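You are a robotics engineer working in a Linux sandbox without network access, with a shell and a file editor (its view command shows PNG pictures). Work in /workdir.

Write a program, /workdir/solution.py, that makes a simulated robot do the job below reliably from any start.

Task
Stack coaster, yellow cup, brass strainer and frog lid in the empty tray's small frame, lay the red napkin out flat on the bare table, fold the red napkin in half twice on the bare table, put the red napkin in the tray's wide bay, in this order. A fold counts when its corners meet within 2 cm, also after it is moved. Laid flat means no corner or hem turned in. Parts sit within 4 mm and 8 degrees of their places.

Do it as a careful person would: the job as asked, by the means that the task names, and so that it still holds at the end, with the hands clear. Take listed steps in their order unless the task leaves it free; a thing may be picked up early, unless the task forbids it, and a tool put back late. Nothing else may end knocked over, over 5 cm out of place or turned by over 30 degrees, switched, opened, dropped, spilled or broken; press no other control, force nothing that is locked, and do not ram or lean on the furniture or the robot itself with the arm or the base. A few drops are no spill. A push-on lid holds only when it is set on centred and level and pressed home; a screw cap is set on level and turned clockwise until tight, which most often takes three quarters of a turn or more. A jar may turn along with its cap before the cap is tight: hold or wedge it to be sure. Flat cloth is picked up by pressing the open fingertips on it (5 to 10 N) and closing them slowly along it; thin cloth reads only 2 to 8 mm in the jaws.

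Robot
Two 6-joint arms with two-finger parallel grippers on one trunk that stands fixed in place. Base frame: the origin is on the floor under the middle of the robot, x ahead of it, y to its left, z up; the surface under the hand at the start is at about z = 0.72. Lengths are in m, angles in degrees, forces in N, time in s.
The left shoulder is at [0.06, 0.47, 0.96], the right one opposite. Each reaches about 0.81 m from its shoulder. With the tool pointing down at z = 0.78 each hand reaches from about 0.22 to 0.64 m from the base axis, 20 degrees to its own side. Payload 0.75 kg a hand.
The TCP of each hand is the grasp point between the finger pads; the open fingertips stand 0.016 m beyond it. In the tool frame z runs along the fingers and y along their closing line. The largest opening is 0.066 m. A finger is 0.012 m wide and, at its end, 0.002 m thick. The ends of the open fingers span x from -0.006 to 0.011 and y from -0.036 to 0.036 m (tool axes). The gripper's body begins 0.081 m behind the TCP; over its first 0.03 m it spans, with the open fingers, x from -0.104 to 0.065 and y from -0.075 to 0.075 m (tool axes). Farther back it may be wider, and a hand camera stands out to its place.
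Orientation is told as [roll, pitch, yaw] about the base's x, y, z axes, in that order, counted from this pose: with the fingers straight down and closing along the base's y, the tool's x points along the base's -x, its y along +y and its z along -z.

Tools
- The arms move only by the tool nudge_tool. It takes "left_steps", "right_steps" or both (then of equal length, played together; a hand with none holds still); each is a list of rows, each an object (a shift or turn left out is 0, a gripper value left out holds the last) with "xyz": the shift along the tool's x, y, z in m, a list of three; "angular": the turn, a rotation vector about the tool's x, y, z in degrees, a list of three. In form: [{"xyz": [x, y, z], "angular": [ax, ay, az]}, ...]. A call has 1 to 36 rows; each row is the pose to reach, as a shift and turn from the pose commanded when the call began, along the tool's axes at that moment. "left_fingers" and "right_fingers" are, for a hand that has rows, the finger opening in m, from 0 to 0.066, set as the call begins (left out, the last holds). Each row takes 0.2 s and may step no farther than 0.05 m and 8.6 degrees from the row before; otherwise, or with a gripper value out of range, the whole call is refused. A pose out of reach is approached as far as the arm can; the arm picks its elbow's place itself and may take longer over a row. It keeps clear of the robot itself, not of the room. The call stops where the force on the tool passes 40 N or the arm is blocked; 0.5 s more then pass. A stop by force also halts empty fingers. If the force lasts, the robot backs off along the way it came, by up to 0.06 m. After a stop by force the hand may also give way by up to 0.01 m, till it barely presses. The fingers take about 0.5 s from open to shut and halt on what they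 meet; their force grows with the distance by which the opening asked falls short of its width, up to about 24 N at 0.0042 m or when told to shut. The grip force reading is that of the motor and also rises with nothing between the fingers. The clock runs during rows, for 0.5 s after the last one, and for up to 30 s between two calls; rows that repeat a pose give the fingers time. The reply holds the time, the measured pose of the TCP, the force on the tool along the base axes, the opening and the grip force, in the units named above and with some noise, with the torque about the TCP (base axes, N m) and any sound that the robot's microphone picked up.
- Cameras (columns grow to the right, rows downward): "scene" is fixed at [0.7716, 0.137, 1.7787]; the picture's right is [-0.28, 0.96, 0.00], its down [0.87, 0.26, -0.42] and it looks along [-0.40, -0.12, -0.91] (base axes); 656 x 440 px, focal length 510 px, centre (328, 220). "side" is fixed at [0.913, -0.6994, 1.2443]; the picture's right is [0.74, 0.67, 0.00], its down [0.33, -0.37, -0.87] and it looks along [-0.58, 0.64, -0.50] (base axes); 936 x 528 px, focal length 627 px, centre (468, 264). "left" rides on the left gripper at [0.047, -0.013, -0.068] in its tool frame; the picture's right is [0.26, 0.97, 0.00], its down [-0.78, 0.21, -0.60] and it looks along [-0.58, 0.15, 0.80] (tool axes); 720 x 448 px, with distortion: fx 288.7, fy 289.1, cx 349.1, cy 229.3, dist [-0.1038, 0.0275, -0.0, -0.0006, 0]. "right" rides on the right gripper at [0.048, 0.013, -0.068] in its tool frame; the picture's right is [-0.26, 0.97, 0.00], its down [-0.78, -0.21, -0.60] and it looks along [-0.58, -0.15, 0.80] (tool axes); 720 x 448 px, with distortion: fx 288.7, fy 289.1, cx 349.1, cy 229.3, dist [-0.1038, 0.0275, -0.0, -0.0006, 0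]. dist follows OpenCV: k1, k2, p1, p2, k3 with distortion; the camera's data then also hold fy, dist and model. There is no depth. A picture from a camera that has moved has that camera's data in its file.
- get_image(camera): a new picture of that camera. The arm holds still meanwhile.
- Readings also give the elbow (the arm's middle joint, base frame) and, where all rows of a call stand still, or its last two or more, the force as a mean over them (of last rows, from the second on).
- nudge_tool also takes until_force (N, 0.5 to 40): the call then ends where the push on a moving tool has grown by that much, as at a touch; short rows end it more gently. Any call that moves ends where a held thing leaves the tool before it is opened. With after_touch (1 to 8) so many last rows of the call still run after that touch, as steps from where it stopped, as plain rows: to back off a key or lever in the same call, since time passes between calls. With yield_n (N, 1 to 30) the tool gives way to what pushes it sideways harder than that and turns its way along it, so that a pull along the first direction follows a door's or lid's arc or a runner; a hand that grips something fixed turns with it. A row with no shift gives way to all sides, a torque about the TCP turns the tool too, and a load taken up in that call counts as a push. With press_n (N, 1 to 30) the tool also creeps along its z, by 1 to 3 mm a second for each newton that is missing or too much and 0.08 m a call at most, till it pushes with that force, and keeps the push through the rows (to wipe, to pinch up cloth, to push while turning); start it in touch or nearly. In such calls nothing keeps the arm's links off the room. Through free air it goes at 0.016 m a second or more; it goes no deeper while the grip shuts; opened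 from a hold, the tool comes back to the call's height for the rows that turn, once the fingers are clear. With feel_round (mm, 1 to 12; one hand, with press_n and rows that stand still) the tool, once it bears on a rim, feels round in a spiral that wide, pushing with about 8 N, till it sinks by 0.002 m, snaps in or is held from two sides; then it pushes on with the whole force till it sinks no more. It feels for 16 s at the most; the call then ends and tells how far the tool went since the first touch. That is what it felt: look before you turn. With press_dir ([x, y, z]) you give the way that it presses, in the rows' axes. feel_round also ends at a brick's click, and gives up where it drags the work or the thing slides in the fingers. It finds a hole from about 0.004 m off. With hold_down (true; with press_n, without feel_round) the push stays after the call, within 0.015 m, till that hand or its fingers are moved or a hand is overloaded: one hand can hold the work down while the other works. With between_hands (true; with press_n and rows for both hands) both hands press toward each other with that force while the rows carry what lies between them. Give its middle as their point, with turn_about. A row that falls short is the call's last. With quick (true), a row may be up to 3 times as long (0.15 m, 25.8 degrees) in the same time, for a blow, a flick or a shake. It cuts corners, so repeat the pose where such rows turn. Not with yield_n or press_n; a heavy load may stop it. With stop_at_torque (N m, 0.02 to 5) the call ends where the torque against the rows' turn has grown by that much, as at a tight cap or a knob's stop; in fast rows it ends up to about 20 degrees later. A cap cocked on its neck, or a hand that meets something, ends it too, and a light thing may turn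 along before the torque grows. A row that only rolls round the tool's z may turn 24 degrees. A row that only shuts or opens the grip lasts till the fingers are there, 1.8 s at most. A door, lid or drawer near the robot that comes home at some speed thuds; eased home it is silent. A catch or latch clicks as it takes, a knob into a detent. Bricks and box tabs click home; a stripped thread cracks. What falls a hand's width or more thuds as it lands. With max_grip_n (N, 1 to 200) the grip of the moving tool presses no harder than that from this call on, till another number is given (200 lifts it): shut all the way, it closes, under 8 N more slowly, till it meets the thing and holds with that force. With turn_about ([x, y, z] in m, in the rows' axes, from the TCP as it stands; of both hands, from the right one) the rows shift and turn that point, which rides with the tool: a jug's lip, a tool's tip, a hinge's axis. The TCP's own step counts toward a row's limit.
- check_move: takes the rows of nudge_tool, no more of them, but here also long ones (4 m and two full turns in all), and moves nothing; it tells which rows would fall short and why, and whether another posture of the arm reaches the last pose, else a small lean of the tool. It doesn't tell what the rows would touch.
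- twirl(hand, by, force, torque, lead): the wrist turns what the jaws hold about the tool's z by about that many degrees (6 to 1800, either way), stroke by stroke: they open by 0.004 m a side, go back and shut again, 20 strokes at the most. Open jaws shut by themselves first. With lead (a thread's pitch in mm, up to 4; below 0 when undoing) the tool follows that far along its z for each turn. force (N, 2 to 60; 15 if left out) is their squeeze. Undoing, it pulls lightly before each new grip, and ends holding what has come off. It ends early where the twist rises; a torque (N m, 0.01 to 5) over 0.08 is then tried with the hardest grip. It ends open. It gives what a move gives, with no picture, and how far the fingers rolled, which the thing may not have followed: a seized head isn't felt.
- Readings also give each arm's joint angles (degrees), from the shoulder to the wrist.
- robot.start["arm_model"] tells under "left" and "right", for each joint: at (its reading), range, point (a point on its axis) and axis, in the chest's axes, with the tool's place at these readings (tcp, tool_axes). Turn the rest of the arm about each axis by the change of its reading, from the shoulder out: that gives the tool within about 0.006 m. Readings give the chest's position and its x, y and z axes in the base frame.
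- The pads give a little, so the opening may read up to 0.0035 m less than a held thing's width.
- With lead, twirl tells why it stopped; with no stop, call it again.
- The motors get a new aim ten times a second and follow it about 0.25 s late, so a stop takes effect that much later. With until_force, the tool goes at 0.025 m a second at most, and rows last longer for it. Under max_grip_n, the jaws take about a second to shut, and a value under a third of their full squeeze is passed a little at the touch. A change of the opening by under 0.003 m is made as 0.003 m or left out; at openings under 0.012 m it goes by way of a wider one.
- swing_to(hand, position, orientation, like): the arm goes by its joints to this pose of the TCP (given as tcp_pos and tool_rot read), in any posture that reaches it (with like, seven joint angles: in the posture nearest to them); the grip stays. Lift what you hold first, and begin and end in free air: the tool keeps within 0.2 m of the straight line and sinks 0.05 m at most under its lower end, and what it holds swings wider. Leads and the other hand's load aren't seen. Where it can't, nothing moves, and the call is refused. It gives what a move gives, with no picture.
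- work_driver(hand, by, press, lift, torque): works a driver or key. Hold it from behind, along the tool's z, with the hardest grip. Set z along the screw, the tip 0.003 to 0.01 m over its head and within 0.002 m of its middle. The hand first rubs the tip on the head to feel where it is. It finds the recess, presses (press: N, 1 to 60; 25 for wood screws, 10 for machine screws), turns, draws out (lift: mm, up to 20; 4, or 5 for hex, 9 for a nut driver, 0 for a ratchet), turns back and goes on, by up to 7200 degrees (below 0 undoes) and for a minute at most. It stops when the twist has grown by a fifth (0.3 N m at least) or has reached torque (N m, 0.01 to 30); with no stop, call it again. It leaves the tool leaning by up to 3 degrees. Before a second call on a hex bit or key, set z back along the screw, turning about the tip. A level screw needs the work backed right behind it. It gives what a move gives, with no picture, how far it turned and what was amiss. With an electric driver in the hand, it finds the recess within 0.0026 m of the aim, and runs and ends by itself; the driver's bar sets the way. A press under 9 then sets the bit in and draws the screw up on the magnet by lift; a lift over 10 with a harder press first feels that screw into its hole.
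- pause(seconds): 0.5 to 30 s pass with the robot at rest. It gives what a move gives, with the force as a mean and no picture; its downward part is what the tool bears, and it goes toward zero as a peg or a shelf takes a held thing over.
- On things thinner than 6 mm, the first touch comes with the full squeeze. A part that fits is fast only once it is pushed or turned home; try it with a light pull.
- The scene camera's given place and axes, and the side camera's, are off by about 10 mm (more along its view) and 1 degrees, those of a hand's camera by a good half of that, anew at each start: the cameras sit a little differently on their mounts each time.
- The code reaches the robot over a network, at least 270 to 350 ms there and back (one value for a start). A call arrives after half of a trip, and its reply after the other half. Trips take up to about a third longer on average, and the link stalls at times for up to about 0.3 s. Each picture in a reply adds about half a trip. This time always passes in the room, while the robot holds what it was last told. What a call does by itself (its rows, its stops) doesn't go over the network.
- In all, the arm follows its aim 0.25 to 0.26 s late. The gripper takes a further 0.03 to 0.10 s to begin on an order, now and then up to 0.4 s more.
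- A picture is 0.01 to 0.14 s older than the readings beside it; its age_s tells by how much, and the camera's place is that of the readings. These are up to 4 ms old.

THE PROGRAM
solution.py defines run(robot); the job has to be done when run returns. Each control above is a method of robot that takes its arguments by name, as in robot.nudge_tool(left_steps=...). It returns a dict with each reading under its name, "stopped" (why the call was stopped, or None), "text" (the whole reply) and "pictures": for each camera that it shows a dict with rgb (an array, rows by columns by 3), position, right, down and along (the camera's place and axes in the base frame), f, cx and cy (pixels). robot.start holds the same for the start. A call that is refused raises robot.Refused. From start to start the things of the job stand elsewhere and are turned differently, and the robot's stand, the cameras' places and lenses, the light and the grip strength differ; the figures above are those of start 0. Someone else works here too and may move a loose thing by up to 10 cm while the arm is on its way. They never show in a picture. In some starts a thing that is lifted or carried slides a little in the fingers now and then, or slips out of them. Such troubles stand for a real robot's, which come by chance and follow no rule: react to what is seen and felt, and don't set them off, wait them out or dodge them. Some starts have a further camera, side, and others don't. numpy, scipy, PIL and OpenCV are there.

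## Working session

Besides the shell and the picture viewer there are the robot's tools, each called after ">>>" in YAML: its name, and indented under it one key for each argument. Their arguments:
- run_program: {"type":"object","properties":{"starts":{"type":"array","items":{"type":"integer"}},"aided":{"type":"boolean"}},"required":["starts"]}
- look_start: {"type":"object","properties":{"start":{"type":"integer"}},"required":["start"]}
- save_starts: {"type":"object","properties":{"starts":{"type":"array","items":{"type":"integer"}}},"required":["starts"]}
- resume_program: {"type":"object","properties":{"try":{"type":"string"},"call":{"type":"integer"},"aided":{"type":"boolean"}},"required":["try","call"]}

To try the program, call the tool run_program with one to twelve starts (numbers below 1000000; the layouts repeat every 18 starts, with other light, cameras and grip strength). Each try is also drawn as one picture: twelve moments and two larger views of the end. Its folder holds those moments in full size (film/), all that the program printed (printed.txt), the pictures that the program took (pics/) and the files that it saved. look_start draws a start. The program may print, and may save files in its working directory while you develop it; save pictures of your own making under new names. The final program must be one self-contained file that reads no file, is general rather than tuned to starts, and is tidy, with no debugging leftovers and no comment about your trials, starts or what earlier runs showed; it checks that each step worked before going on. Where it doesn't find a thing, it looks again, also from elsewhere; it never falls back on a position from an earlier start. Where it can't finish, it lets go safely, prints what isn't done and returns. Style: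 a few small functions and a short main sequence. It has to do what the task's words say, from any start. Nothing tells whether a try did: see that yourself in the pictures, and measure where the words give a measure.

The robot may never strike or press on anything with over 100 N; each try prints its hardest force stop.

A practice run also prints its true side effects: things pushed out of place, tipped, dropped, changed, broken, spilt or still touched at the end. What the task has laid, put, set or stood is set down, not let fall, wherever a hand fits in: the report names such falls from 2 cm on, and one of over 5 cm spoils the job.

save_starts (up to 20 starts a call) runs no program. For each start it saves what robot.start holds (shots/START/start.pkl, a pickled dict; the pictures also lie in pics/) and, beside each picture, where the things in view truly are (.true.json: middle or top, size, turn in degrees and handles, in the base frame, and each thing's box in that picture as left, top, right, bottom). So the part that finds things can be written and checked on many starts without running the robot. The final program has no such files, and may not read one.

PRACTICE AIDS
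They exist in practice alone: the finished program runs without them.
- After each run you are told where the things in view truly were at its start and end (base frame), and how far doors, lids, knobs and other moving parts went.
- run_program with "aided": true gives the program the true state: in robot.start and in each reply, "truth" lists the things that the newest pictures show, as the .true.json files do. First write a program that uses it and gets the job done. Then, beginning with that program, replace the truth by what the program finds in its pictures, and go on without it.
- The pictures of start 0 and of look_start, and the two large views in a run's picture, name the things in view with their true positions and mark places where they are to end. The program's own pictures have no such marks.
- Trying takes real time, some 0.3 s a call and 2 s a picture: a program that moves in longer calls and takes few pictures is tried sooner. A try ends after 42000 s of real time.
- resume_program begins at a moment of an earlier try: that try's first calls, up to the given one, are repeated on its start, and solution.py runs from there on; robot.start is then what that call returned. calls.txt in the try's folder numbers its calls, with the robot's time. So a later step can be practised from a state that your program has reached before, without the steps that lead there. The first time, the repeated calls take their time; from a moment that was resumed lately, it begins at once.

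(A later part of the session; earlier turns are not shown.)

```bash
cd /workdir; cat src/a_base.py src/b1_room.py src/b2_robot.py
```

```text
"""Stacks a guest tea set in its tray, then lays out, folds and stows the napkin.

The scene camera finds things and checks each step; the hand cameras calibrate the arms
and measure close up. A hand's pose is that of the point between its fingertips.
Lengths are in metres and angles in degrees unless a comment says otherwise.
"""
import copy
from collections import namedtuple
from contextlib import suppress
from functools import partial

import cv2
import numpy as np
from scipy import ndimage
from scipy.optimize import least_squares
from scipy.spatial.transform import Rotation

TABLE = 0.72                 # height of the table top
TIP = 0.016                  # fingertips beyond the TCP
OPEN = 0.066                 # largest finger opening
UP = np.array([0.0, 0.0, 1.0])


class Trouble(Exception):
    """A step that could not be done."""


# ---------------------------------------------------------------- geometry

def turn(vector):
    """Rotation matrix of a rotation vector in radians."""
    return cv2.Rodrigues(np.asarray(vector, float))[0]


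def frame(rotation=np.eye(3), position=(0, 0, 0)):
    pose = np.eye(4)
    pose[:3, :3], pose[:3, 3] = rotation, position
    return pose


def level(position, yaw=0.0):
    return frame(turn(UP * np.radians(yaw)), position)


def hand_pose(tip, yaw=0.0, lean=0.0):
    """Fingers down, closing across the heading yaw and leaning toward it."""
    return level(tip, yaw) @ frame(turn([0, -np.radians(lean), 0]) @ np.diag([-1.0, 1, -1]))


def aimed(target, yaw, lean, away):
    """A hand pose at a distance from the target, which then shows clear of the fingers in its camera."""
    return hand_pose(target, yaw, lean) @ frame(position=[0.3 * away - 0.014, 0, -away])


def shifted(pose, by):
    return frame(position=by) @ pose


def nudged(pose, change):
    """The pose after a shift and a turn (radians) about its own origin."""
    return frame(turn(change[3:]) @ pose[:3, :3], pose[:3, 3] + change[:3])


def apply(pose, points):
    return np.asarray(points) @ pose[:3, :3].T + pose[:3, 3]


def gap(a, b):
    """Shift and rotation vector (radians) from pose a to pose b, in base axes."""
    return b[:3, 3] - a[:3, 3], Rotation.from_matrix(b[:3, :3] @ a[:3, :3].T).as_rotvec()


def between(a, b, share):
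    shift, spin = gap(a, b)
    return frame(turn(spin * share) @ a[:3, :3], a[:3, 3] + shift * share)


def norm(v):
    return np.linalg.norm(v, axis=-1)


def dot(a, b):
    return np.sum(a * b, axis=-1)


def unit(v):
    return v / (norm(v)[..., None] + 1e-12)


def heading(v):
    return np.degrees(np.arctan2(v[1], v[0]))


def toward(yaw):
    return np.array([np.cos(np.radians(yaw)), np.sin(np.radians(yaw)), 0.0])


def wrap(angle, period=360):
    return (angle + period / 2) % period - period / 2


def at_height(point, height):
    return np.array([point[0], point[1], TABLE + height])


# ---------------------------------------------------------------- keeping clear

def hand_balls():
    """Balls that enclose a hand, fingers first: x, y, z and radius in its frame, and the side it opens to."""
    fingers = [(0, side * r / 2, -back, r, side) for back, r in ((.03, .009), (.055, .015), (.08, .021))
               for side in (-1, 1)]
    rail = [(x, y, -.11, .017, 0) for x in (-.015, .015) for y in (-.06, -.03, 0, .03, .06)]
    camera = [(x, y, -.093, .016, 0) for x in (.04, .053) for y in (-.012, .012)]
    rest = [(-.05, 0, -.125, .025, 0), (-.085, 0, -.125, .028, 0), (-.085, 0, -.15, .025, 0),
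            (0, 0, -.15, .04, 0), (0, 0, -.19, .04, 0)]
    return np.array(fingers + rail + camera + rest)


class Room:
    """What the arms must keep clear of, and how far poses fail to."""

    BALLS = hand_balls()
    RADII = np.r_[BALLS[:, 3], [.04] * 5]
    MARGIN = 0.007

    def __init__(self):
        self.boxes, self.edge = {}, None
        self.put("platform", [-.04, 0, .81], [.218, .62, .05])

    def put(self, name, middle, half, yaw=0.0):
        self.boxes[name] = (level(middle, yaw), np.array(half))

    def top_near(self, point, radius):
        """The height of the tallest thing on the table within a radius of a point."""
        return max([TABLE] + [pose[2, 3] + half[2] for pose, half in self.boxes.values() if norm(
            np.maximum(np.abs((point - pose[:3, 3]) @ pose[:3, :2]) - half[:2], 0)) <= radius])

    def bare(self, points, margin):
        """Whether all points lie on the bare table, with a margin to its edge and to the things on it."""
        return all(point[0] > self.edge + margin and self.top_near(point, margin) == TABLE for point in points)

    def arm_strain(self, arm, poses, width):
        """For a stack of poses: the centres of the arm's balls, and by how much each limit is passed."""
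        elbow, wrist, angles = arm.posture(poses)
        local = self.BALLS[:, :3] + np.outer(self.BALLS[:, 4], [0, width / 2, 0])
        hand = np.einsum("nij,kj->nki", poses[:, :3, :3], local) + poses[:, None, :3, 3]
        balls = np.hstack([hand, wrist[:, None] + (elbow - wrist)[:, None] * np.linspace(0, 1, 5)[:, None]])
        span = norm(wrist - arm.shoulder)[:, None]
        down, aside = angles[:, 1:2] * np.cos(np.radians(angles[:, :1])), angles[:, 1:2] * np.sin(np.radians(angles[:, :1]))
        over = [span - 0.57, 0.2 - span, (np.abs(angles[:, 1:]) - [118, 162]) / 500, (29 - down - np.hypot(aside, 10)) / 500,
                (TABLE + self.MARGIN + self.RADII - balls[..., 2])[:, 6:]]
        for pose, half in self.boxes.values():
            beyond = np.abs((balls - pose[:3, 3]) @ pose[:3, :3]) - half
            over.append(self.RADII + self.MARGIN - norm(np.maximum(beyond, 0)) - np.minimum(beyond.max(-1), 0))
        return balls, np.hstack(over)

    def strain(self, poses, widths):
        """By how much each limit is passed, for stacks of poses of one or both arms."""
        parts = [self.arm_strain(arm, poses[arm], widths[arm]) for arm in poses]
        over = [part[1] for part in parts]
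        if len(parts) == 2:
            apart = norm(parts[0][0][:, :, None] - parts[1][0][:, None]) - self.RADII - self.RADII[:, None]
            over.append(1.5 * self.MARGIN - apart.min(-1))
        return np.maximum(np.hstack(over), 0)

    def ease(self, goals, widths, give, change=None):
        """Poses near the goals that pass no limit, the change that leads to them and the strain left.

        give tells, for each arm that may yield, how readily it does: the shift, then the turns
        about its heading, its closing line and the vertical.
        """
        scale = np.concatenate([np.r_[[g[0]] * 3, np.radians(g[1:])] for g in give.values()])
        last = np.zeros(len(scale)) if change is None else change
        change, probes = last, np.vstack([np.zeros(len(scale)), np.eye(len(scale)) * 0.01])

        def varied(changes):
            poses = {arm: np.repeat(goal[None], len(changes), 0) for arm, goal in goals.items()}
            for arm, part in zip(give, np.split(changes * scale, len(give), 1)):
                axes = level([0, 0, 0], heading(goals[arm][:3, 1]) - 90)[:3, :3]
                tilt, spin = (Rotation.from_rotvec(part[:, 3:] * share @ axes.T) for share in ([1, 1, 0], [0, 0, 1]))
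                poses[arm][:, :3, :3] = (spin * tilt).as_matrix() @ goals[arm][:3, :3]
                poses[arm][:, :3, 3] += part[:, :3]
            return poses

        for count in range(30):
            over = self.strain(varied(change + probes), widths) / 0.001
            slope = (over[1:] - over[0]) / 0.01
            step = np.linalg.solve(slope @ slope.T + np.eye(len(scale)), -slope @ over[0] - change + 0.5 * last)
            if norm(step) < 0.01:
                break
            change = change + step / max(1, norm(step) / (0.5 * 0.85 ** count))
        poses = varied(change[None])
        return {arm: poses[arm][0] for arm in give}, change, self.strain(poses, widths).max()


# ---------------------------------------------------------------- the robot

# How readily a hand yields, as Room.ease takes it.
FREE = (0.01, 15, 15, 15)    # empty, in the air
HELD = (0, 15, 20, 15)       # with cloth in its fingers
LEVEL = (0, 0, 15, 4)        # both fingertips at one height


class Arm:
    """Kinematics of one arm, with its lag and the errors that its readings do not show."""

    JOINTS = [0, 1, 3, 4, 5, 6]
    # Spread of the errors: joint zeros (radians), base shift, camera shift and turn.
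    SPREAD = np.array([.012, .008, .008, .04, .04, .05] + [.006] * 3 + [.004] * 3 + [.008] * 3)
    # How far friction lets each joint trail its command.
    PLAY = np.radians([.15, .65, .42, .1, .12, .1])

    def __init__(self, side, start):
        model, chest = start["arm_model"][side], np.array(start["chest position"])
        self.side = side
        self.zero = np.radians(model["at"])[self.JOINTS]
        self.limits = np.radians(model["range"])[self.JOINTS]
        self.points = np.array(model["point"])[self.JOINTS] + chest
        self.axes = unit(np.array(model["axis"])[self.JOINTS])
        tool = Rotation.from_matrix(np.array(model["tool_axes"]).T).as_matrix()
        self.tool = frame(tool, model["tcp"] + chest) @ frame(position=UP * TIP)
        self.shoulder = self.points[1]
        self.error, self.wood = np.zeros(len(self.SPREAD)), None
        self.floor = 0.0             # how high the fingertips seem to be when they touch the table
        self.note(start)
        self.play = np.zeros(6)
        self.take_stock()

    def note(self, reply):
        angles = Rotation.from_euler("xyz", reply[self.side + "_tool_rot"], degrees=True)
        tcp = frame(angles.as_matrix() @ np.diag([-1.0, 1, -1]), reply[self.side + "_tcp_pos"])
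        self.read = tcp @ frame(position=UP * TIP)
        self.joints = self.solve(self.read, np.radians(reply[self.side + "_joint angles"])[self.JOINTS])[0]
        self.width = reply[self.side + "_grip_width"]

    def take_stock(self):
        """Counts what the hand has missed so far as done, so that the next move makes up for it."""
        self.sent = self.chain(self.joints + self.play)[0]

    def chain(self, joints):
        """The hand's pose, and a point and the axis of each joint."""
        pose, points, axes = np.eye(4), [], []
        for point, axis, angle in zip(self.points, self.axes, joints - self.zero):
            points.append(apply(pose, point))
            axes.append(pose[:3, :3] @ axis)
            spin = turn(axis * angle)
            pose = pose @ frame(spin, point - spin @ point)
        return pose @ self.tool, np.array(points), np.array(axes)

    def solve(self, pose, joints):
        """Joint angles near the given ones for a pose, and how far they miss it."""
        for _ in range(25):
            now, points, axes = self.chain(joints)
            miss = np.concatenate(gap(now, pose))
            if norm(miss) < 2e-5:
                break
            slope = np.hstack([np.cross(axes, now[:3, 3] - points), axes]).T
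            step = slope.T @ np.linalg.solve(slope @ slope.T + 1e-4 * np.eye(6), miss)
            joints = np.clip(joints + step / max(1, 2 * norm(step)), *self.limits.T)
        return joints, norm(miss)

    def posture(self, poses):
        """For a stack of hand poses: elbows, wrists, and the wrist's swing, bend and roll in degrees."""
        fingers = poses[:, :3, 2]
        wrist = poses[:, :3, 3] - 0.216 * fingers
        span = norm(wrist - self.shoulder)[:, None]
        out = (wrist - self.shoulder) / span
        hinge = unit(np.cross(UP, out))
        along = (span ** 2 + 0.306 ** 2 - 0.3 ** 2) / (2 * span)
        elbow = self.shoulder + out * along + np.cross(out, hinge) * np.sqrt(np.maximum(0.306 ** 2 - along ** 2, 0))
        fore = unit(wrist - elbow)
        axis = unit(np.cross(fore, fingers))
        swing, roll, flat = (np.arctan2(dot(np.cross(a, b), about), dot(a, b)) for a, b, about in (
            (hinge, axis, fore), (axis, poses[:, :3, 1], fingers), (hinge, poses[:, :3, 1], fingers)))
        bend = np.arccos(np.clip(dot(fore, fingers), -1, 1))
        return elbow, wrist, np.degrees([swing, bend, flat + wrap(roll - flat, 2 * np.pi)]).T

    def halfway(self, a, b):
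        """A pose between two, on the way round that the wrist can roll."""
        outward = np.array([heading(pose[:3, 3] - self.shoulder) for pose in (a, b)])
        first, last = outward + wrap([heading(pose[:3, 1]) - 90 for pose in (a, b)] - outward)
        half = np.r_[0, 0, 0, UP * np.radians(last - first) / 2]
        return between(nudged(a, half), nudged(b, -half), 0.5)

    def true_pose(self, joints, error):
        return shifted(self.chain(joints + error[:6])[0], error[6:9])

    @property
    def pose(self):
        return self.true_pose(self.joints, self.error)

    @property
    def tip(self):
        return self.pose[:3, 3]

    def pressing(self, force):
        """The options that make a call press straight down."""
        return {"press_n": force, "press_dir": (-self.pose[2, :3]).tolist()}

    def outline(self):
        """Centres and radii of balls that cover the whole arm."""
        elbow, wrist, _ = self.posture(self.pose[None])
        links = np.vstack([np.linspace(wrist[0], elbow[0], 12), np.linspace(elbow[0], self.shoulder, 10)])
        hand = Room.BALLS[:, :3] + np.outer(Room.BALLS[:, 4], [0, self.width / 2, 0])
        tips = [(0, side * self.width / 2, -back) for side in (-1, 1) for back in (.005, .017, .042)]
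        return (np.vstack([apply(self.pose, np.vstack([hand, tips])), links]),
                np.r_[Room.BALLS[:, 3], [.005, .007, .012] * 2, [.03] * 12, [.045] * 10])

    def lead(self, poses):
        """Commands that take the hand truly through the poses, each with the joints' share of play."""
        joints, anchor, play, last, out = self.joints, self.joints, self.play, self.sent, []
        for pose in poses:
            joints = self.solve(shifted(pose, -self.error[6:9]), joints + self.error[:6])[0] - self.error[:6]
            moved = np.abs(joints - anchor) > 0.001
            play = np.where(moved, self.PLAY * np.sign(joints - anchor), play)
            anchor = np.where(moved, joints, anchor)
            command = self.chain(anchor + play)[0]
            shift, spin = gap(last, command)
            last = between(last, command, 1 / max(1, norm(shift) / 0.046, norm(spin) / 0.11))
            out.append((last, play))
        return out

    def row(self, command):
        """The step from the last command to this one, as nudge_tool takes it."""
        step = frame(position=UP * TIP) @ np.linalg.inv(self.sent) @ command @ frame(position=-UP * TIP)
        return {"xyz": step[:3, 3].tolist(),
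                "angular": Rotation.from_matrix(step[:3, :3]).as_rotvec(degrees=True).tolist()}


class Rig:
    """Both arms and the cameras."""

    def __init__(self, robot):
        self.robot = robot
        self.left, self.right = Arm("left", robot.start), Arm("right", robot.start)
        self.arms = (self.left, self.right)
        self.room, self.stand = Room(), Stand()

    def look(self, arm=None):
        """A new picture from a hand's camera, or else from the scene camera."""
        mount = arm or self.stand
        picture = self.robot.get_image(camera=mount.side)["pictures"][mount.side]
        return View(picture, mount, [other for other in self.arms if other is not arm])

    def ease(self, stations, give, grip=None, alone=False):
        """The stations, changed so as to keep clear and in reach, and the worst strain that is left."""
        eased, change, worst = [], None, 0.0
        widths = {arm: arm.width if grip is None or arm not in stations[0] else grip for arm in self.arms}
        for goals in stations:
            others = {} if alone else now(self.arms)
            poses, change, strain = self.room.ease({**others, **goals}, widths, {arm: give for arm in goals}, change)
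            eased.append(poses)
            worst = max(worst, strain)
        return eased, worst

    def steer(self, *stations, give=HELD, **options):
        """A move on which the hands turn aside as far as they must, and pass by a station that stops them."""
        way = fill([now(stations[0]), *stations], 0.04, 12)
        way, strain = self.ease(way, give, options.get("grip"))
        if strain > Room.MARGIN:
            raise Trouble("no clear way for the arms")
        for attempt in range(3):
            if self.move(*way, **options):
                return True
            reached = np.argmin([sum(norm(arm.tip - goal[:3, 3]) for arm, goal in goals.items()) for goals in way])
            way = way[reached + 2:] or way[-1:]
        return False

    def travel(self, goals, over=0.13, give=FREE, speed=0.17, **options):
        """Takes the hands up to a height over the table, across and down to their goals."""
        def raised(pose):
            return shifted(pose, UP * max(0, TABLE + over - pose[2, 3]))

        first, last = ({arm: raised(poses[arm]) for arm in goals} for poses in (now(goals), goals))
        halfway = {arm: arm.halfway(first[arm], last[arm]) for arm in goals}
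        return self.steer(first, halfway, last, goals, give=give, speed=speed, **options)

    def move(self, *stations, speed=0.14, grip=None, free=True, **options):
        """Takes the hands through stations, each a pose for every moving arm. True unless stopped.

        What a free move misses, the next one makes up for; not so where a touch may hold it back.
        """
        arms = list(stations[0])
        dense = fill([now(arms), *stations], 0.2 * speed, 5.0)
        plans = {arm: arm.lead([station[arm] for station in dense]) for arm in arms}
        for first in range(0, len(dense), 27):
            part = {arm: plan[first:first + 27] for arm, plan in plans.items()}
            if not self.send({arm: [arm.row(pose) for pose, _ in plan] for arm, plan in part.items()}, grip, options):
                return False
            for arm, plan in part.items():
                arm.sent, arm.play = plan[-1]
        for arm in arms:
            if free:
                arm.take_stock()
        return True

    def send(self, rows, grip, options):
        call = dict(options)
        for arm in rows:
            call[arm.side + "_steps"] = rows[arm]
            if grip is not None:
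                call[arm.side + "_fingers"] = float(grip)
        try:
            reply = self.robot.nudge_tool(**call)
        except self.robot.Refused as refusal:
            raise Trouble(f"a move was refused ({refusal})")
        short = bool(reply["stopped"]) or "out of reach" in reply["text"]
        for arm in self.arms:
            arm.note(reply)
            if arm in rows and (short or "press_n" in options):
                arm.take_stock()
        return not short

    def lower(self, goals, hover=0.005, within=0.0012, point=(0, 0, 0)):
        """Stops over the goals to correct what a point of the hand misses, then goes down. False if held up."""
        def off(arm):
            return norm(apply(arm.pose - goals[arm], point)[:2]) > within

        if not self.move(lifted(goals, hover), speed=0.045):
            return False
        for _ in range(4):
            if arms := list(filter(off, goals)):
                self.move({arm: shifted(goals[arm], UP * (arm.tip[2] - goals[arm][2, 3] - .0005)) for arm in arms})
        return self.move(goals, speed=0.02, free=False) and all(arm.tip[2] < goals[arm][2, 3] + .004 for arm in goals)

    def stay(self, arms, rows=1, grip=None, **options):
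        self.send({arm: [{"xyz": [0, 0, 0]}] * rows for arm in arms}, grip, options)

    def press(self, arm, force, rows, grip=None, **options):
        self.stay([arm], rows, grip, **arm.pressing(force), **options)


def now(arms):
    return {arm: arm.pose for arm in arms}


def lifted(poses, height):
    return {arm: shifted(pose, UP * height) for arm, pose in poses.items()}


def fill(stations, shift, spin):
    """The stations after the first, with more between them so that no step exceeds shift or spin."""
    dense = []
    for last, goals in zip(stations, stations[1:]):
        gaps = [gap(last[arm], goals[arm]) for arm in goals]
        count = max(1, int(np.ceil(max(max(norm(s) / shift, np.degrees(norm(r)) / spin) for s, r in gaps))))
        dense += [{arm: between(last[arm], goals[arm], (k + 1) / count) for arm in goals} for k in range(count)]
    return dense
```

```bash
cd /workdir && cat src/f_cloth.py src/g_lay.py src/i_main.py
```

```text
# ---------------------------------------------------------------- seeing and gripping the napkin

SIDE = 0.268                 # length of a hem as it lies
HOLD = 0.121                 # half the distance between two hands that hold a hem by its corners


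class Outline:
    """The napkin's outline in a square area of a picture, taken to lie at a height over the table."""

    def __init__(self, view, middle, half, height=0.003):
        cell = max(0.0007, half / 280)
        points = grid(middle[:2] - half, middle[:2] + half, cell, height)
        tints, seen = view.from_above(points)
        red = ndimage.binary_opening(seen & (tints[..., 0] - tints[..., 1] > .4))
        rims = cv2.findContours(red.astype(np.uint8), cv2.RETR_EXTERNAL, cv2.CHAIN_APPROX_NONE)[0]
        rim = max(rims, key=cv2.contourArea, default=np.zeros((1, 1, 2), np.int32))
        column, row = rim[:, 0].T
        run = np.r_[0, np.cumsum(norm(np.diff(points[row, column], axis=0)))]
        even = np.searchsorted(run, np.arange(0, run[-1] + 1e-6, 0.001)).clip(0, len(run) - 1)
        self.rim = points[row, column][even]
        self.real = ndimage.binary_erosion(seen, iterations=4)[row, column][even]
        self.area = cv2.contourArea(rim) * cell ** 2
        inside = cv2.fillPoly(np.zeros(red.shape, np.uint8), [rim], 1)
        self.middle = points[inside > 0].mean(0)
        self.inner = points[::4, ::4][ndimage.distance_transform_edt(inside)[::4, ::4] * cell > .026]

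    def tips(self, span=22, widest=125):
        """Its corners anticlockwise, each a point and the heading into the cloth, as judged over span mm of rim."""
        back, ahead = (unit(np.roll(self.rim, step, 0) - self.rim) for step in (span, -span))
        sharp = np.where(np.cross(ahead, back)[:, 2] > 0, dot(back, ahead), -1) + 1e-9 * np.arange(len(back))
        peaks = (sharp == ndimage.maximum_filter1d(sharp, 2 * span, mode="wrap")) & (sharp > np.cos(np.radians(widest)))
        found = []
        for index in np.flatnonzero(peaks & ndimage.minimum_filter1d(self.real, span, mode="wrap")):
            near, inward = np.take(self.rim, index + np.arange(-6, 7), 0, mode="wrap"), back[index] + ahead[index]
            found.append((near[np.argmin(near @ inward)], heading(inward)))
        return found

    def tip_near(self, point, within, **options):
        """The corner that is nearest to a point, or None."""
        near = [tip for tip in self.tips(**options) if norm((tip[0] - point)[:2]) < within]
        return min(near, key=lambda tip: norm((tip[0] - point)[:2]), default=None)

    def farthest(self, corner, way):
        """The point of the rim near a corner that lies farthest along a way; None if that is out of sight."""
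        near = norm((self.rim - corner)[:, :2]) < .045
        index = np.argmax(self.rim @ way + near)
        return self.rim[index] if near[index] and self.real[index] else None

    def fills(self, length, width, slack):
        """Whether it is about a rectangle of this size."""
        size = sorted(cv2.minAreaRect(self.rim[:, :2].astype(np.float32))[1])
        return np.allclose(size, [width, length], atol=slack) and self.area > (.92 - 6 * slack) * size[0] * size[1]

    def corners(self):
        """Its outermost points near left, near right, far right and far left."""
        yaw = wrap(cv2.minAreaRect(self.rim[:, :2].astype(np.float32))[2], 90)
        return np.array([self.rim[np.argmax(self.rim @ toward(yaw + 135 + 90 * k))] for k in range(4)])


def overview(rig, height=0.003):
    """The napkin's outline in the scene picture."""
    return Outline(look_over(rig), np.array([rig.room.edge + .2, TRAY.place[1] - .3]), 0.5, height)


def pinch_pose(tip, inward, bite, yaw, lean):
    """The fingertips on the table either side of a corner, reaching in from its tip as far as the bite."""
    pose = hand_pose([0, 0, 0], yaw, lean)
    end = apply(pose, np.outer(np.linspace(-.006, .011, 18), [1, 0, 0]))
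    low = end[:, 2].min()
    return shifted(pose, at_height(tip + toward(inward) * (bite - max(end[end[:, 2] < low + .003] @ toward(inward))), -low))


def stance(rig, arm, tip, inward, width=0.05, bite=0.023, lean=10, outward=False):
    """What the easiest pinch of a corner costs, and its pose as a function of the corner's place."""
    options = [(2 * abs(turn_) + abs(tilt - lean), inward + 180 * outward + turn_, tilt)
               for turn_ in range(-30, 31, 5) for tilt in range(-20, 51, 5)]
    poses = np.array([pinch_pose(tip, inward, bite, yaw, tilt) for _, yaw, tilt in options])
    over = rig.room.arm_strain(arm, poses, width)[1].max(1)
    brink = poses[:, 0, 3] - np.abs(poses[:, 0, 1]) * width / 2 < rig.room.edge
    costs = np.array([cost for cost, *_ in options]) + 3000 * np.maximum(over + .003, 0) + NO_WAY * (brink | (over > .005))
    return costs.min(), lambda place: pinch_pose(place, inward, bite, *options[costs.argmin()][1:])


def has_cloth(*arms):
    return all(.0006 < arm.width < .012 for arm in arms)


def close_ups(rig, corners, width):
    """Looks at a corner with each hand, and returns where they truly are; None if one is not there."""
    rig.travel({arm: aimed(at_height(tip, 0), yaw, -5, .08) for arm, (tip, yaw) in corners.items()}, over=.1, grip=width)
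    found = {arm: Outline(rig.look(arm), tip, .07).tip_near(tip, .03) for arm, (tip, _) in corners.items()}
    return found if all(found.values()) else None


def sweep(rig, goals, width):
    """Sets the open fingertips on the table and shuts them on the cloth between them."""
    rig.steer(lifted(goals, .03), give=(0.003, 10, 10, 5), grip=width, max_grip_n=200)
    rig.lower(goals, hover=.014, within=.002)
    for arm in goals:
        rig.press(arm, 6, 3)
        arm.floor = np.clip(arm.tip[2] - goals[arm][2, 3] + .001, -.005, .002)
        for force in (6, 4, 3):
            if arm.width > .012:
                rig.press(arm, force, 2, grip=0)
    return has_cloth(*goals)


def pinch_corners(rig, corners):
    """Takes a corner of a single layer in each hand."""
    found = close_ups(rig, {arm: (tip, heading(stance(rig, arm, tip, inward)[1](tip)[:3, 1]) - 90)
                            for arm, (tip, inward) in corners.items()}, 0.05)
    if found is None:
        return False
    plans = {arm: stance(rig, arm, found[arm][0], corners[arm][1]) for arm in found}
    return all(cost < NO_WAY for cost, _ in plans.values()) and sweep(
        rig, {arm: pose(found[arm][0]) for arm, (_, pose) in plans.items()}, 0.05)


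def let_go(rig, arms, width=0.045):
    rig.stay(arms, grip=width)
    rig.steer(lifted(now(arms), .05), give=FREE, speed=0.08)


def hem(rig, site, ahead, height, lean):
    """Both hands holding a hem by its corners, ahead of a point and at a height."""
    return {arm: hand_pose(site + [ahead, HOLD * side, height + arm.floor], -45 * side, lean)
            for arm, side in zip(rig.arms, (1, -1))}


# ---------------------------------------------------------------- laying the napkin out
# Corners that trail over the table come to lie flat. So the hands lay the napkin down toward the robot
# by its near corners; where those are not to be had, they first lay it down the other way round.

# Stations of a held hem on its way down: distance from the end, height, and lean of the hands.
LAY = [(.34, .245, 55), (.205, .21, 35), (.125, .16, 20), (.055, .08, 10), (.012, .025, 10)]


def lane(room, x, half):
    """The lowest and highest y along which a thing of this half width can be drawn over bare table toward x."""
    free = [y for y in np.arange(DISH.place[1], TRAY.place[1], .005)
            if room.bare([at_height([x + ahead, y], 0) for ahead in np.arange(0, SIDE, .02)], 0.005)]
    if len(free) * .005 < SIDE:
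        raise Trouble("there is no room on the table for the napkin")
    half = min(half, (free[-1] - free[0]) / 2)
    return free[0] + half, free[-1] - half


def lay_site(room):
    """Where the middle of the flat napkin's near hem is to lie."""
    x = max(room.edge + .03, .29)
    return at_height([x, np.clip(0, *lane(room, x, SIDE / 2 + .05))], 0)


def cheapest(rig, arm, options, width):
    """Of these poses, each with a cost, the best one that the arm can take. Or None."""
    over = rig.room.arm_strain(arm, np.array([pose for _, pose in options]), width)[1].max(1)
    best = np.argmin([cost for cost, _ in options] + 1e4 * np.maximum(over + .008, 0))
    return options[best][1] if over[best] < .003 else None


def pinch_wad(rig, arm, goal):
    """Presses the open fingertips on the cloth below them and shuts them."""
    rig.lower({arm: goal}, hover=.035, within=.002)
    rig.press(arm, 6, 3)
    rig.press(arm, 6, 1, grip=0)
    return arm.width > .0006


def draw_out(rig, outline, site):
    """Draws the napkin low out of the dish and away from the robot, so that two corners trail flat behind."""
    arm, yaw = rig.right, DISH.yaw + 90
    wad = at_height(outline.middle + toward(yaw - 10) * .043, .008)
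    goal = cheapest(rig, arm, [(abs(turn_) + lean, hand_pose(wad, yaw + turn_, lean))
                               for turn_ in range(-70, 71, 10) for lean in range(0, 41, 5)], .06)
    if goal is None:
        raise Trouble("cannot reach the napkin in the dish")
    rig.travel({arm: shifted(goal, UP * .07)}, grip=.06, max_grip_n=12)
    if still_there(DISH, rig.look(arm)) and pinch_wad(rig, arm, goal):
        far = min(site[0] + .17, .52)
        reach = arm.shoulder[1] + np.sqrt(.69 ** 2 - (far - arm.shoulder[0]) ** 2)
        y = min(TRAY.place[1] - .225, reach, max(DISH.place[1] + .31, site[0] - .31))
        start, bend, end = arm.tip, at_height([site[0] + .075, y], .065), at_height([far, y], .05)
        turned_by = heading(arm.pose[:3, 1]) - 90 - yaw
        way = [(at_height(start, .07), yaw), (at_height(.6 * start + .4 * bend, .08), 95), (bend - [0, .04, 0], 88),
               (bend + [.025, -.01, 0], 70), (end, 50), (at_height(end, .015), 50)]
        rig.steer(*[{arm: hand_pose(tip, heading_ + turned_by, 10)} for tip, heading_ in way], speed=0.1, free=False)
    let_go(rig, [arm])


def far_grips(rig, outline, site):
    """Pinches near the napkin's two far corners, or one pinch where both hands do not fit or reach."""
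    goals = {}
    for arm, side in sorted(zip(rig.arms, (1, -1)), key=lambda hand: -hand[1] * site[1]):
        goal = cheapest(rig, arm, [(lean / 2 - 1000 * point @ toward(55 * side),
                                    hand_pose(at_height(point, .003), heading(point - arm.shoulder) * .8, lean))
                                   for point in [outline.middle, *outline.inner] for lean in (0, 15, 30)], .04)
        if goal is not None and rig.ease([{**goals, arm: goal}], (0, 0, 0, 0), .04)[1] < .003:
            goals[arm] = goal
    if not goals:
        raise Trouble("cannot reach the napkin")
    return goals


def shake_out(rig, outline, site):
    """Lifts the napkin by the top layer of its far side, and lays it down away from the robot."""
    goals = far_grips(rig, outline, site)
    rig.travel(lifted(goals, .06), grip=.04, max_grip_n=200)
    held = [arm for arm, goal in goals.items() if pinch_wad(rig, arm, goal)]
    if len(held) == len(goals):
        half = norm(held[0].tip - held[-1].tip) / 2
        way = [{arm: hand_pose(site + [SIDE - back, half * side, height], -30 * side, 10)
                for arm, side in zip(rig.arms, (1, -1)) if arm in held} for back, height, _ in [(.34, .32, 0), *LAY]]
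        rig.steer(lifted(now(held), .05), speed=0.08)
        rig.steer(lifted(now(held), .2), way[0], give=(0.003, 15, 20, 15), free=False)
        rig.steer(*way[1:], give=(0.003, 15, 20, 15), speed=0.1, free=False)
    let_go(rig, list(goals))


def near_hem(rig, outline):
    """Two neighbouring corners on the near or right side that the left and the right hand can take. Or None."""
    tips = outline.tips(widest=112)
    pairs = [(left, right) for left, right in zip(tips, tips[1:] + tips[:1])
             if -140 < heading(right[0] - left[0]) < -10 and .12 < norm(right[0] - left[0]) < .3
             and rig.room.bare([left[0], right[0]], .012)
             and all(stance(rig, arm, *tip)[0] < NO_WAY for arm, tip in zip(rig.arms, (left, right)))]
    return max(pairs, key=lambda pair: pair[1][0] @ toward(-98), default=None)


def take_in_turn(rig, first, other):
    """Pinches a corner with the right hand, pulls a hem straight by it, and pinches the hem's other end."""
    left, right = rig.arms
    if not pinch_corners(rig, {right: first}):
        return False
    way = heading(right.tip - other[0]) - P.get('swing', 0)
    goal = at_height(other[0] + toward(way) * max(norm(right.tip - other[0]), .235), P.get('lift', .05))
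    rig.steer(lifted(now([right]), .035), {right: hand_pose(goal, way + 135, 10)}, speed=0.08)
    other = Outline(rig.look(), other[0], .16).tip_near(other[0], .1)
    return bool(other) and pinch_corners(rig, {left: (other[0], heading(right.tip - other[0]) + 45)}) and has_cloth(right)


def spread(rig, site):
    """Lifts the napkin by the two held corners and lays it down from its far hem to the site."""
    far = min(LAY[0][0], .67 - site[0])
    rig.steer(lifted(now(rig.arms), .04), speed=0.08)
    rig.steer(hem(rig, site, .08, .15, 10), hem(rig, site, .2, .31, 35), hem(rig, site, far + .005, .30, 55),
              give=(0.003, 15, 20, 15), free=False)
    rig.steer(*[hem(rig, site, min(ahead, far), height, lean) for ahead, height, lean in LAY],
              give=(0.002, 15, 20, 15), speed=0.1, free=False)
    rig.steer(hem(rig, site, .002, .006, 10), speed=0.06, free=False)


def trails_flat(rig, site):
    """Whether the napkin lies stretched out beyond the hands, with both far corners sharp."""
    outline = Outline(rig.look(), site + [SIDE / 2, 0, 0], .22)
    far = [outline.tip_near(site + [.25, side * SIDE / 2, 0], .05, span=16, widest=115) for side in (1, -1)]
    return all(far) and norm(far[0][0] - far[1][0]) > .25 and all(
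        norm(tip - arm.tip) > .236 for (tip, _), arm in zip(far, rig.arms))


def lies_flat(outline, site):
    """Whether the napkin lies flat at the site, with each of its corners sharp."""
    corners = outline.corners()
    sides, diagonals = (norm(corners - np.roll(corners, step, 0)) for step in (1, 2))
    return (all(outline.tip_near(corner, .008, span=16, widest=115) for corner in corners) and outline.area > .064
            and sides.min() > .24 and diagonals.min() > .355 and norm(corners[:2].mean(0) - site) < .05)


def lay_out(rig):
    """Lays the napkin out flat on the bare table."""
    tries = 0
    for attempt in range(10):
        outline, site = overview(rig), lay_site(rig.room)
        if lies_flat(outline, site):
            return
        pair = tries < 2 and near_hem(rig, outline)
        if norm((outline.middle - DISH.place)[:2]) < .06:
            draw_out(rig, overview(rig, .02), site)
        elif pair:
            for _ in range(3 * take_in_turn(rig, *pair[::-1])):
                spread(rig, site)
                if not has_cloth(*rig.arms) or trails_flat(rig, site):
                    break
            let_go(rig, rig.arms)
        else:
            shake_out(rig, outline, site)
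        tries = tries + 1 if pair else 0
    raise Trouble("the napkin does not lie flat")


# ---------------------------------------------------------------- the job

def withdraw(rig):
    """Sets down whatever the hands still hold, and takes them clear."""
    for arm in rig.arms:
        if .0006 < arm.width < .059:
            floor = rig.room.top_near(arm.tip, .03) + .003
            rig.move({arm: shifted(arm.pose, UP * min(0, floor - arm.tip[2]))}, speed=0.04, free=False, until_force=10)
            rig.stay([arm], grip=OPEN)
            rig.move(lifted(now([arm]), .06), speed=0.06)
    park(rig)


def run(robot):
    rig = Rig(robot)
    steps = {"find the things": survey,
             **{f"stack the {part.name}": partial(stack, part=part) for part in PARTS},
             "lay out and fold the napkin": fold_napkin,
             "put the napkin in the tray": stow}
    try:
        for name in list(steps):
            steps[name](rig)
            del steps[name]
    except Trouble as trouble:
        print(f"Not done: {'; '.join(steps)}. Reason: {trouble}.")
        with suppress(Trouble):
            withdraw(rig)
```

```bash
cd /workdir && cat src/h_fold.py
```

```text
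# ---------------------------------------------------------------- folding the napkin
# For each fold the hands pinch both ends of the middle line and lift the napkin by it. Then they draw it
# toward the robot and down, so that the two hanging halves come to lie on each other.
P = {}

RIDGE = (0.001, 20, 6, 3)    # how readily hands yield that hold such a line
# Stations of the two draws: distance from the end, height, and tilt of the hands.
FIRST_DRAW = [(.21, .15, 10), (.21, .125, 10), (.16, .095, 10), (.11, .08, 15), (.055, .055, 25), (0, .02, 35)]
SECOND_DRAW = [(.24, .145, 25), (.24, .135, 25), (.16, .112, 25), (.1, .088, 25), (.05, .057, 25), (0, .02, 25)]

# Where a hand pinches: between which corners, how far toward the second one and how far in from the rim;
# the lean that it likes; and by how much the cloth that it draws in from the two sides may differ.
Pinch = namedtuple("Pinch", "corners bias inset lean slack")


def radial(arm, point, line):
    """The heading along a line that points away from the arm's shoulder."""
    outward = heading(point - arm.shoulder)
    return outward + wrap(line - outward, 180)


def side_axes(corners, pinch):
    """The directions along the side that is to be pinched, and out of the cloth there."""
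    first, second = corners[list(pinch.corners)]
    along = unit(second - first)
    return along, np.cross(along, UP) * np.sign(np.cross(along, UP) @ (first - corners.mean(0)))


def side_ends(outlines, corners, pinch):
    """Both ends of the side that is to be pinched, each in the outline for its corner; None where hidden."""
    along, out = side_axes(corners, pinch)
    return [outlines[k].farthest(corners[k], way * along + .3 * out) for k, way in zip(pinch.corners, (-1, 1))]


def corner_outlines(rig, corners, line):
    """The napkin's outline at each corner, as the hand on that side sees it from above."""
    outlines = {}
    for pair in ((0, 1), (3, 2)):
        rig.travel({arm: aimed(at_height(corners[k], 0), radial(arm, corners.mean(0), line), 0, .09)
                    for arm, k in zip(rig.arms, pair)}, over=.07, grip=.06)
        for arm, k in zip(rig.arms, pair):
            outlines[k] = Outline(rig.look(arm), .6 * corners[k] + .4 * corners.mean(0), .14)
    return outlines


def side_middle(outlines, corners, pinch):
    """The point that is to be pinched, or None if the rim is not where it was."""
    (along, out), ends = side_axes(corners, pinch), side_ends(outlines, corners, pinch)
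    if any(end is None for end in ends):
        return None
    middle = np.mean(ends, 0) + along * pinch.bias
    rim = np.vstack([outlines[k].rim[outlines[k].real] for k in pinch.corners]) - middle
    rim = rim[(np.abs(rim @ along) < .03) & (np.abs(rim @ out) < .035)]
    DBG('ends', *pinch.corners, ends, middle, along, out, rim)
    return at_height(middle + out * (np.median(rim @ out) - pinch.inset), .002) if len(rim) > 30 else None


def edge_pose(point, yaw, lean):
    """A hand with the lowest part of its fingertips on a point."""
    return hand_pose(point, yaw, lean) @ frame(position=[-.0025 - .0085 * np.clip(lean / 8, -1, 1), 0, 0])


def line_grips(rig, points, pinches, width):
    """Both hands' poses on two points: in reach, clear of each other and leaning about as they would like."""
    leans, line = np.arange(-50, 51, 5), heading(points[0] - points[1])
    picks = np.indices((len(leans), len(leans))).reshape(2, -1)
    poses = {arm: np.array([edge_pose(point, radial(arm, np.mean(points, 0), line), lean) for lean in leans])[pick]
             for arm, point, pick in zip(rig.arms, points, picks)}
    strain = rig.room.strain(poses, {arm: width for arm in rig.arms}).max(1)
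    best = np.argmin(((leans[picks].T - [pinch.lean for pinch in pinches]) ** 2).sum(1) / 1e6 + strain)
    DBG('grips', leans[picks[:, best]], strain[best], points)
    return {arm: poses[arm][best] for arm in poses} if strain[best] < Room.MARGIN else None


def bear_down(rig, shifts, force, grip=None):
    """Presses the hands on the table while their fingertips swing along it, about the point where the arm gives."""
    swings = {arm: np.r_[shift[:2], 0, np.cross(shift, UP) / .28] for arm, shift in shifts.items()}
    down = -unit(sum(arm.pose[2, :3] for arm in shifts))
    rig.send({arm: [arm.row(nudged(arm.sent, swing * share)) for share in (.5, 1, 1)] for arm, swing in swings.items()},
             grip, {"press_n": force, "press_dir": down.tolist()})


def land(rig, arm, goal, force):
    """Presses the open fingertips on the cloth, again and again until they are centred on the goal."""
    aim, inward = goal, unit((arm.shoulder - goal[:3, 3]) * [1, 1, 0])
    for attempt in range(4):
        for height in (.05, .03)[not attempt:]:
            rig.move(lifted({arm: aim}, height))
        rig.move({arm: aim}, speed=0.04, free=False)
        bear_down(rig, {arm: inward * force * P.get('k', .0007)}, force)
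        miss = (arm.tip - goal[:3, 3]) * [1, 1, 0]
        DBG('land', arm, goal)
        if abs(miss @ goal[:3, 1]) < .0015 and norm(miss) < .004:
            break
        aim = shifted(aim, -miss)


def iron(rig, arm, goal):
    """Presses the cloth flat between the places where the fingers are to pinch it."""
    for width in (.026, .004):
        rig.move(lifted({arm: goal}, .025), grip=width)
        rig.move({arm: goal}, speed=0.04, free=False)
        rig.press(arm, 10, 3)
        rig.move(lifted({arm: goal}, .04))


def pinch_line(rig, goals, width, force, ironed):
    """Shuts both hands on the cloth at once, so that one ridge rises between them."""
    rig.travel(lifted(goals, .04), over=.06, give=RIDGE, grip=width, max_grip_n=200)
    for arm in ironed:
        iron(rig, arm, goals[arm])
        rig.move(lifted({arm: goals[arm]}, .04), grip=width)
    DBG('before', goals, width)
    for arm in sorted(goals, key=lambda arm: goals[arm][0, 3]):
        land(rig, arm, goals[arm], force)
    DBG('stage', goals, width)
    for narrower in np.arange(width - .008, .015, -.0079):
        bear_down(rig, {arm: (goals[arm][:3, 3] - arm.tip) * P.get('gain', .8) for arm in goals}, force, narrower)
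        DBG('stage', goals, width)
    rig.stay(rig.arms, grip=0)


def uneven(rig, before, goals, pinches, width):
    """The hands that hold no cloth, or have not drawn it in alike from both sides."""
    corners, view, arms = before.corners(), rig.look(), []
    after = [Outline(view, corner, .07) for corner in corners]
    for arm, pinch in zip(rig.arms, pinches):
        along, drift = side_axes(corners, pinch)[0], arm.tip - goals[arm][:3, 3]
        ends = zip(side_ends([before] * 4, corners, pinch), side_ends(after, corners, pinch), (1, -1))
        drawn = [way * (now_ - then - drift) @ along for then, now_, way in ends if then is not None and now_ is not None]
        DBG('drawn', arm, drawn)
        even = drawn and np.ptp(drawn) < pinch.slack and abs(np.mean(drawn) + .004 - width / 2) < .0065
        arms += [] if even and has_cloth(arm) else [arm]
    return arms


def pinch_middle(rig, pinches, width, force, ironed=()):
    """Pinches the napkin's middle line; lets go and begins again while the pinch is uneven."""
    for attempt in range(4):
        outline = overview(rig)
        corners = outline.corners()
        outlines = corner_outlines(rig, corners, heading(side_axes(corners, pinches[0])[1]))
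        points = [side_middle(outlines, corners, pinch) for pinch in pinches]
        goals = all(point is not None for point in points) and line_grips(rig, points, pinches, width + .008)
        if goals:
            pinch_line(rig, goals, width, force, ironed)
            ironed = uneven(rig, outline, goals, pinches, width)
            if not ironed or (attempt == 3 and has_cloth(*rig.arms)):
                return True
            bear_down(rig, {arm: 0 * UP for arm in rig.arms}, force, width)
            let_go(rig, rig.arms, width)
    return False


def carried(held, place, yaw, tilt):
    """The hands that hold a line, moved so that it lies at a place across a heading, and tilted toward that."""
    left, right = (pose[:3, 3] for pose in held.values())
    motion = level(place, yaw) @ np.linalg.inv(level(at_height((left + right) / 2, 0), heading(left - right) - 90))
    return {arm: nudged(motion @ pose, np.r_[0, 0, 0, -toward(yaw + 90) * np.radians(tilt)]) for arm, pose in held.items()}


def draw_stations(held, end, way):
    return [carried(held, end + [ahead, 0, height], 0, tilt) for ahead, height, tilt in way]


def easiest_end(rig, held, way, ends):
    """Of these ends of a draw, each with a cost, the one for which the hands have to turn aside least."""
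    def cost(option):
        stations = fill(draw_stations(held, option[1], way), 0.04, 12)
        eased, strain = rig.ease(stations, RIDGE)
        twist = max(norm(gap(planned[arm], poses[arm])[1][::2]) for planned, poses in zip(stations, eased) for arm in held)
        return option[0] + 15 * strain + .2 * twist

    return min(ends, key=cost)[1]


def draw_down(rig, way, ends, pull=0.0):
    """Lifts the pinched line, pulls it taut, draws the napkin down toward the robot and lets go."""
    line = rig.left.tip - rig.right.tip
    held = {arm: shifted(arm.pose, unit(line) * pull * side) for arm, side in zip(rig.arms, (1, -1))}
    (ahead, height, tilt), yaw, end = way[0], wrap(heading(line) - 90), easiest_end(rig, held, way, ends)
    first, last = at_height(rig.right.tip + line / 2, height), end + [ahead, 0, height]
    rig.steer(lifted(held, .03), give=RIDGE, speed=0.08)
    rig.steer(lifted(held, height - .005), give=RIDGE, speed=0.08)
    rig.steer(*[carried(held, first + (last - first) * share ** 2, yaw * (1 - share), tilt * share)
                for share in (.25, .5, .75, 1)], give=RIDGE, speed=0.1)
    DBG('over', end)
    rig.steer(*draw_stations(held, end, way[1:]), give=RIDGE, speed=0.06)
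    DBG('down', end)
    rig.stay(rig.arms, grip=.025)
    rig.steer({arm: shifted(arm.pose, [-.012, 0, .03]) for arm in rig.arms}, speed=0.05)
    rig.steer(lifted(now(rig.arms), .05), give=FREE)


def ends_near(room, x, y, half):
    """Points where a draw of this half width can end, each with its distance from the best place."""
    x = max(room.edge + .016, x)
    low, high = lane(room, x, half)
    return [(abs(aside - y) + ahead, at_height([x + ahead, aside], 0))
            for aside in np.linspace(max(low, -.1), max(min(high, .07), low), 13) for ahead in (0, .02)]


def fold_once(rig):
    """Folds the flat napkin in half, to one side of the robot's middle."""
    if not pinch_middle(rig, [Pinch(corners, P.get('b1', -.002), .012, 15, .009) for corners in ((0, 3), (1, 2))], .04, 8):
        return False
    ends = ends_near(rig.room, .33, P.get('y1', .045), SIDE / 2 + .012)
    draw_down(rig, FIRST_DRAW, [(cost + 5 * max(0, .03 - abs(end[1])), end) for cost, end in ends], .007)
    return overview(rig).fills(.283, .143, .018)


def fold_again(rig, side):
    """Folds the strip in half. The hand on this side takes the far hems, well inside so that both come along."""
    pinches = [Pinch((2, 3), 0, .035, -15, .016), Pinch((1, 0), 0, .008, 20, .007)][::side]
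    if not pinch_middle(rig, pinches, .056, 10, [rig.arms[side > 0]] * P.get('iron', 1)):
        return False
    draw_down(rig, SECOND_DRAW, ends_near(rig.room, .32, .05 * side, SIDE / 4 + .02))
    return overview(rig).fills(.15, .145, .025)


# ---------------------------------------------------------------- squaring and stowing the napkin

def open_corner(rig, arm, guess, outward):
    """The folded napkin's open corner, as far out as its outermost tip and midway between its layers. Or None."""
    rig.travel({arm: aimed(at_height(guess, 0), outward, -5, .09)}, over=.1, grip=OPEN)
    outline = Outline(rig.look(arm), guess, .08, .004)
    if not outline.tip_near(guess, .04, span=40):
        return None
    rim = outline.rim[outline.real]
    far = max(rim @ toward(outward))
    rim = rim[rim @ toward(outward) > far - .04]
    meet = sum(way * max(rim @ way) for way in (toward(outward + 45), toward(outward - 45)))
    return at_height(meet + toward(outward) * (far - meet @ toward(outward)), 0)


def lift_packet(rig, arm, side):
    """Gathers the four corners at the far end of this side, which brings them into line, and lifts the napkin."""
    for attempt in range(3):
        corners = overview(rig).corners()
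        guess = corners[3 if side > 0 else 2]
        outward = heading(guess - corners.mean(0))
        corner = open_corner(rig, arm, guess, outward)
        cost, pose = (NO_WAY, None) if corner is None else stance(rig, arm, corner, outward + 180, OPEN, P.get('bite', .028), 0, True)
        if cost < NO_WAY and sweep(rig, {arm: pose(corner)}, OPEN):
            rig.steer(*[{arm: shifted(arm.pose, UP * rise - toward(outward) * back)}
                        for rise, back in ((.04, 0), (.13, .03), (.22, .07))], free=False)
            return has_cloth(arm)
        let_go(rig, [arm], OPEN)
    return False


def lay_packet(rig, arm, corner, yaw):
    """Draws the hanging napkin down along a heading, so that its open corner comes to lie at this point."""
    def hand(back, height, lean):
        return {arm: hand_pose(corner - toward(yaw) * back + UP * height, yaw, lean)}

    rig.steer(hand(.21, .22, 0), free=False)
    rig.steer(hand(.2, .17, 0), hand(.16, .145, 15), hand(.095, .115, 15), hand(.033, .055, 25), speed=0.1, free=False)
    rig.steer(hand(0, .012, 25), speed=0.05)
    let_go(rig, [arm], .04)
    return overview(rig).fills(.143, .137, .02)


def square_up(rig, side):
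    """Brings the folded napkin's corners together, and lays it down with them at its far left."""
    arm, x = rig.arms[side < 0], lay_site(rig.room)[0]
    corner = at_height([x + .16, min(lane(rig.room, x, .05)[1], .09 + .07 * side)], 0)
    return lift_packet(rig, arm, side) and lay_packet(rig, arm, corner, 45)


def fold_napkin(rig):
    """Lays the napkin out and folds it twice; begins anew if a fold does not come out."""
    for attempt in range(P.get('tries', 3)):
        lay_out(rig)
        if fold_once(rig):
            side = 1 if overview(rig).middle[1] > 0 else -1
            if fold_again(rig, side) and square_up(rig, side):
                return
        let_go(rig, rig.arms)
    raise Trouble("the corners do not meet")


def stow(rig):
    """Lays the folded napkin in the tray's wide bay."""
    if not lift_packet(rig, rig.left, 1):
        raise Trouble("cannot pick up the folded napkin")
    corner, yaw = apply(TRAY.pose, [.066, -.022, .007]), TRAY.yaw - 45
    rig.steer(lifted(now([rig.left]), .09), {rig.left: hand_pose(corner - toward(yaw) * .12 + UP * .31, yaw, 15)}, free=False)
    if not lay_packet(rig, rig.left, corner, yaw):
        raise Trouble("the napkin has come unfolded")


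def DBG(*a):
    pass
```

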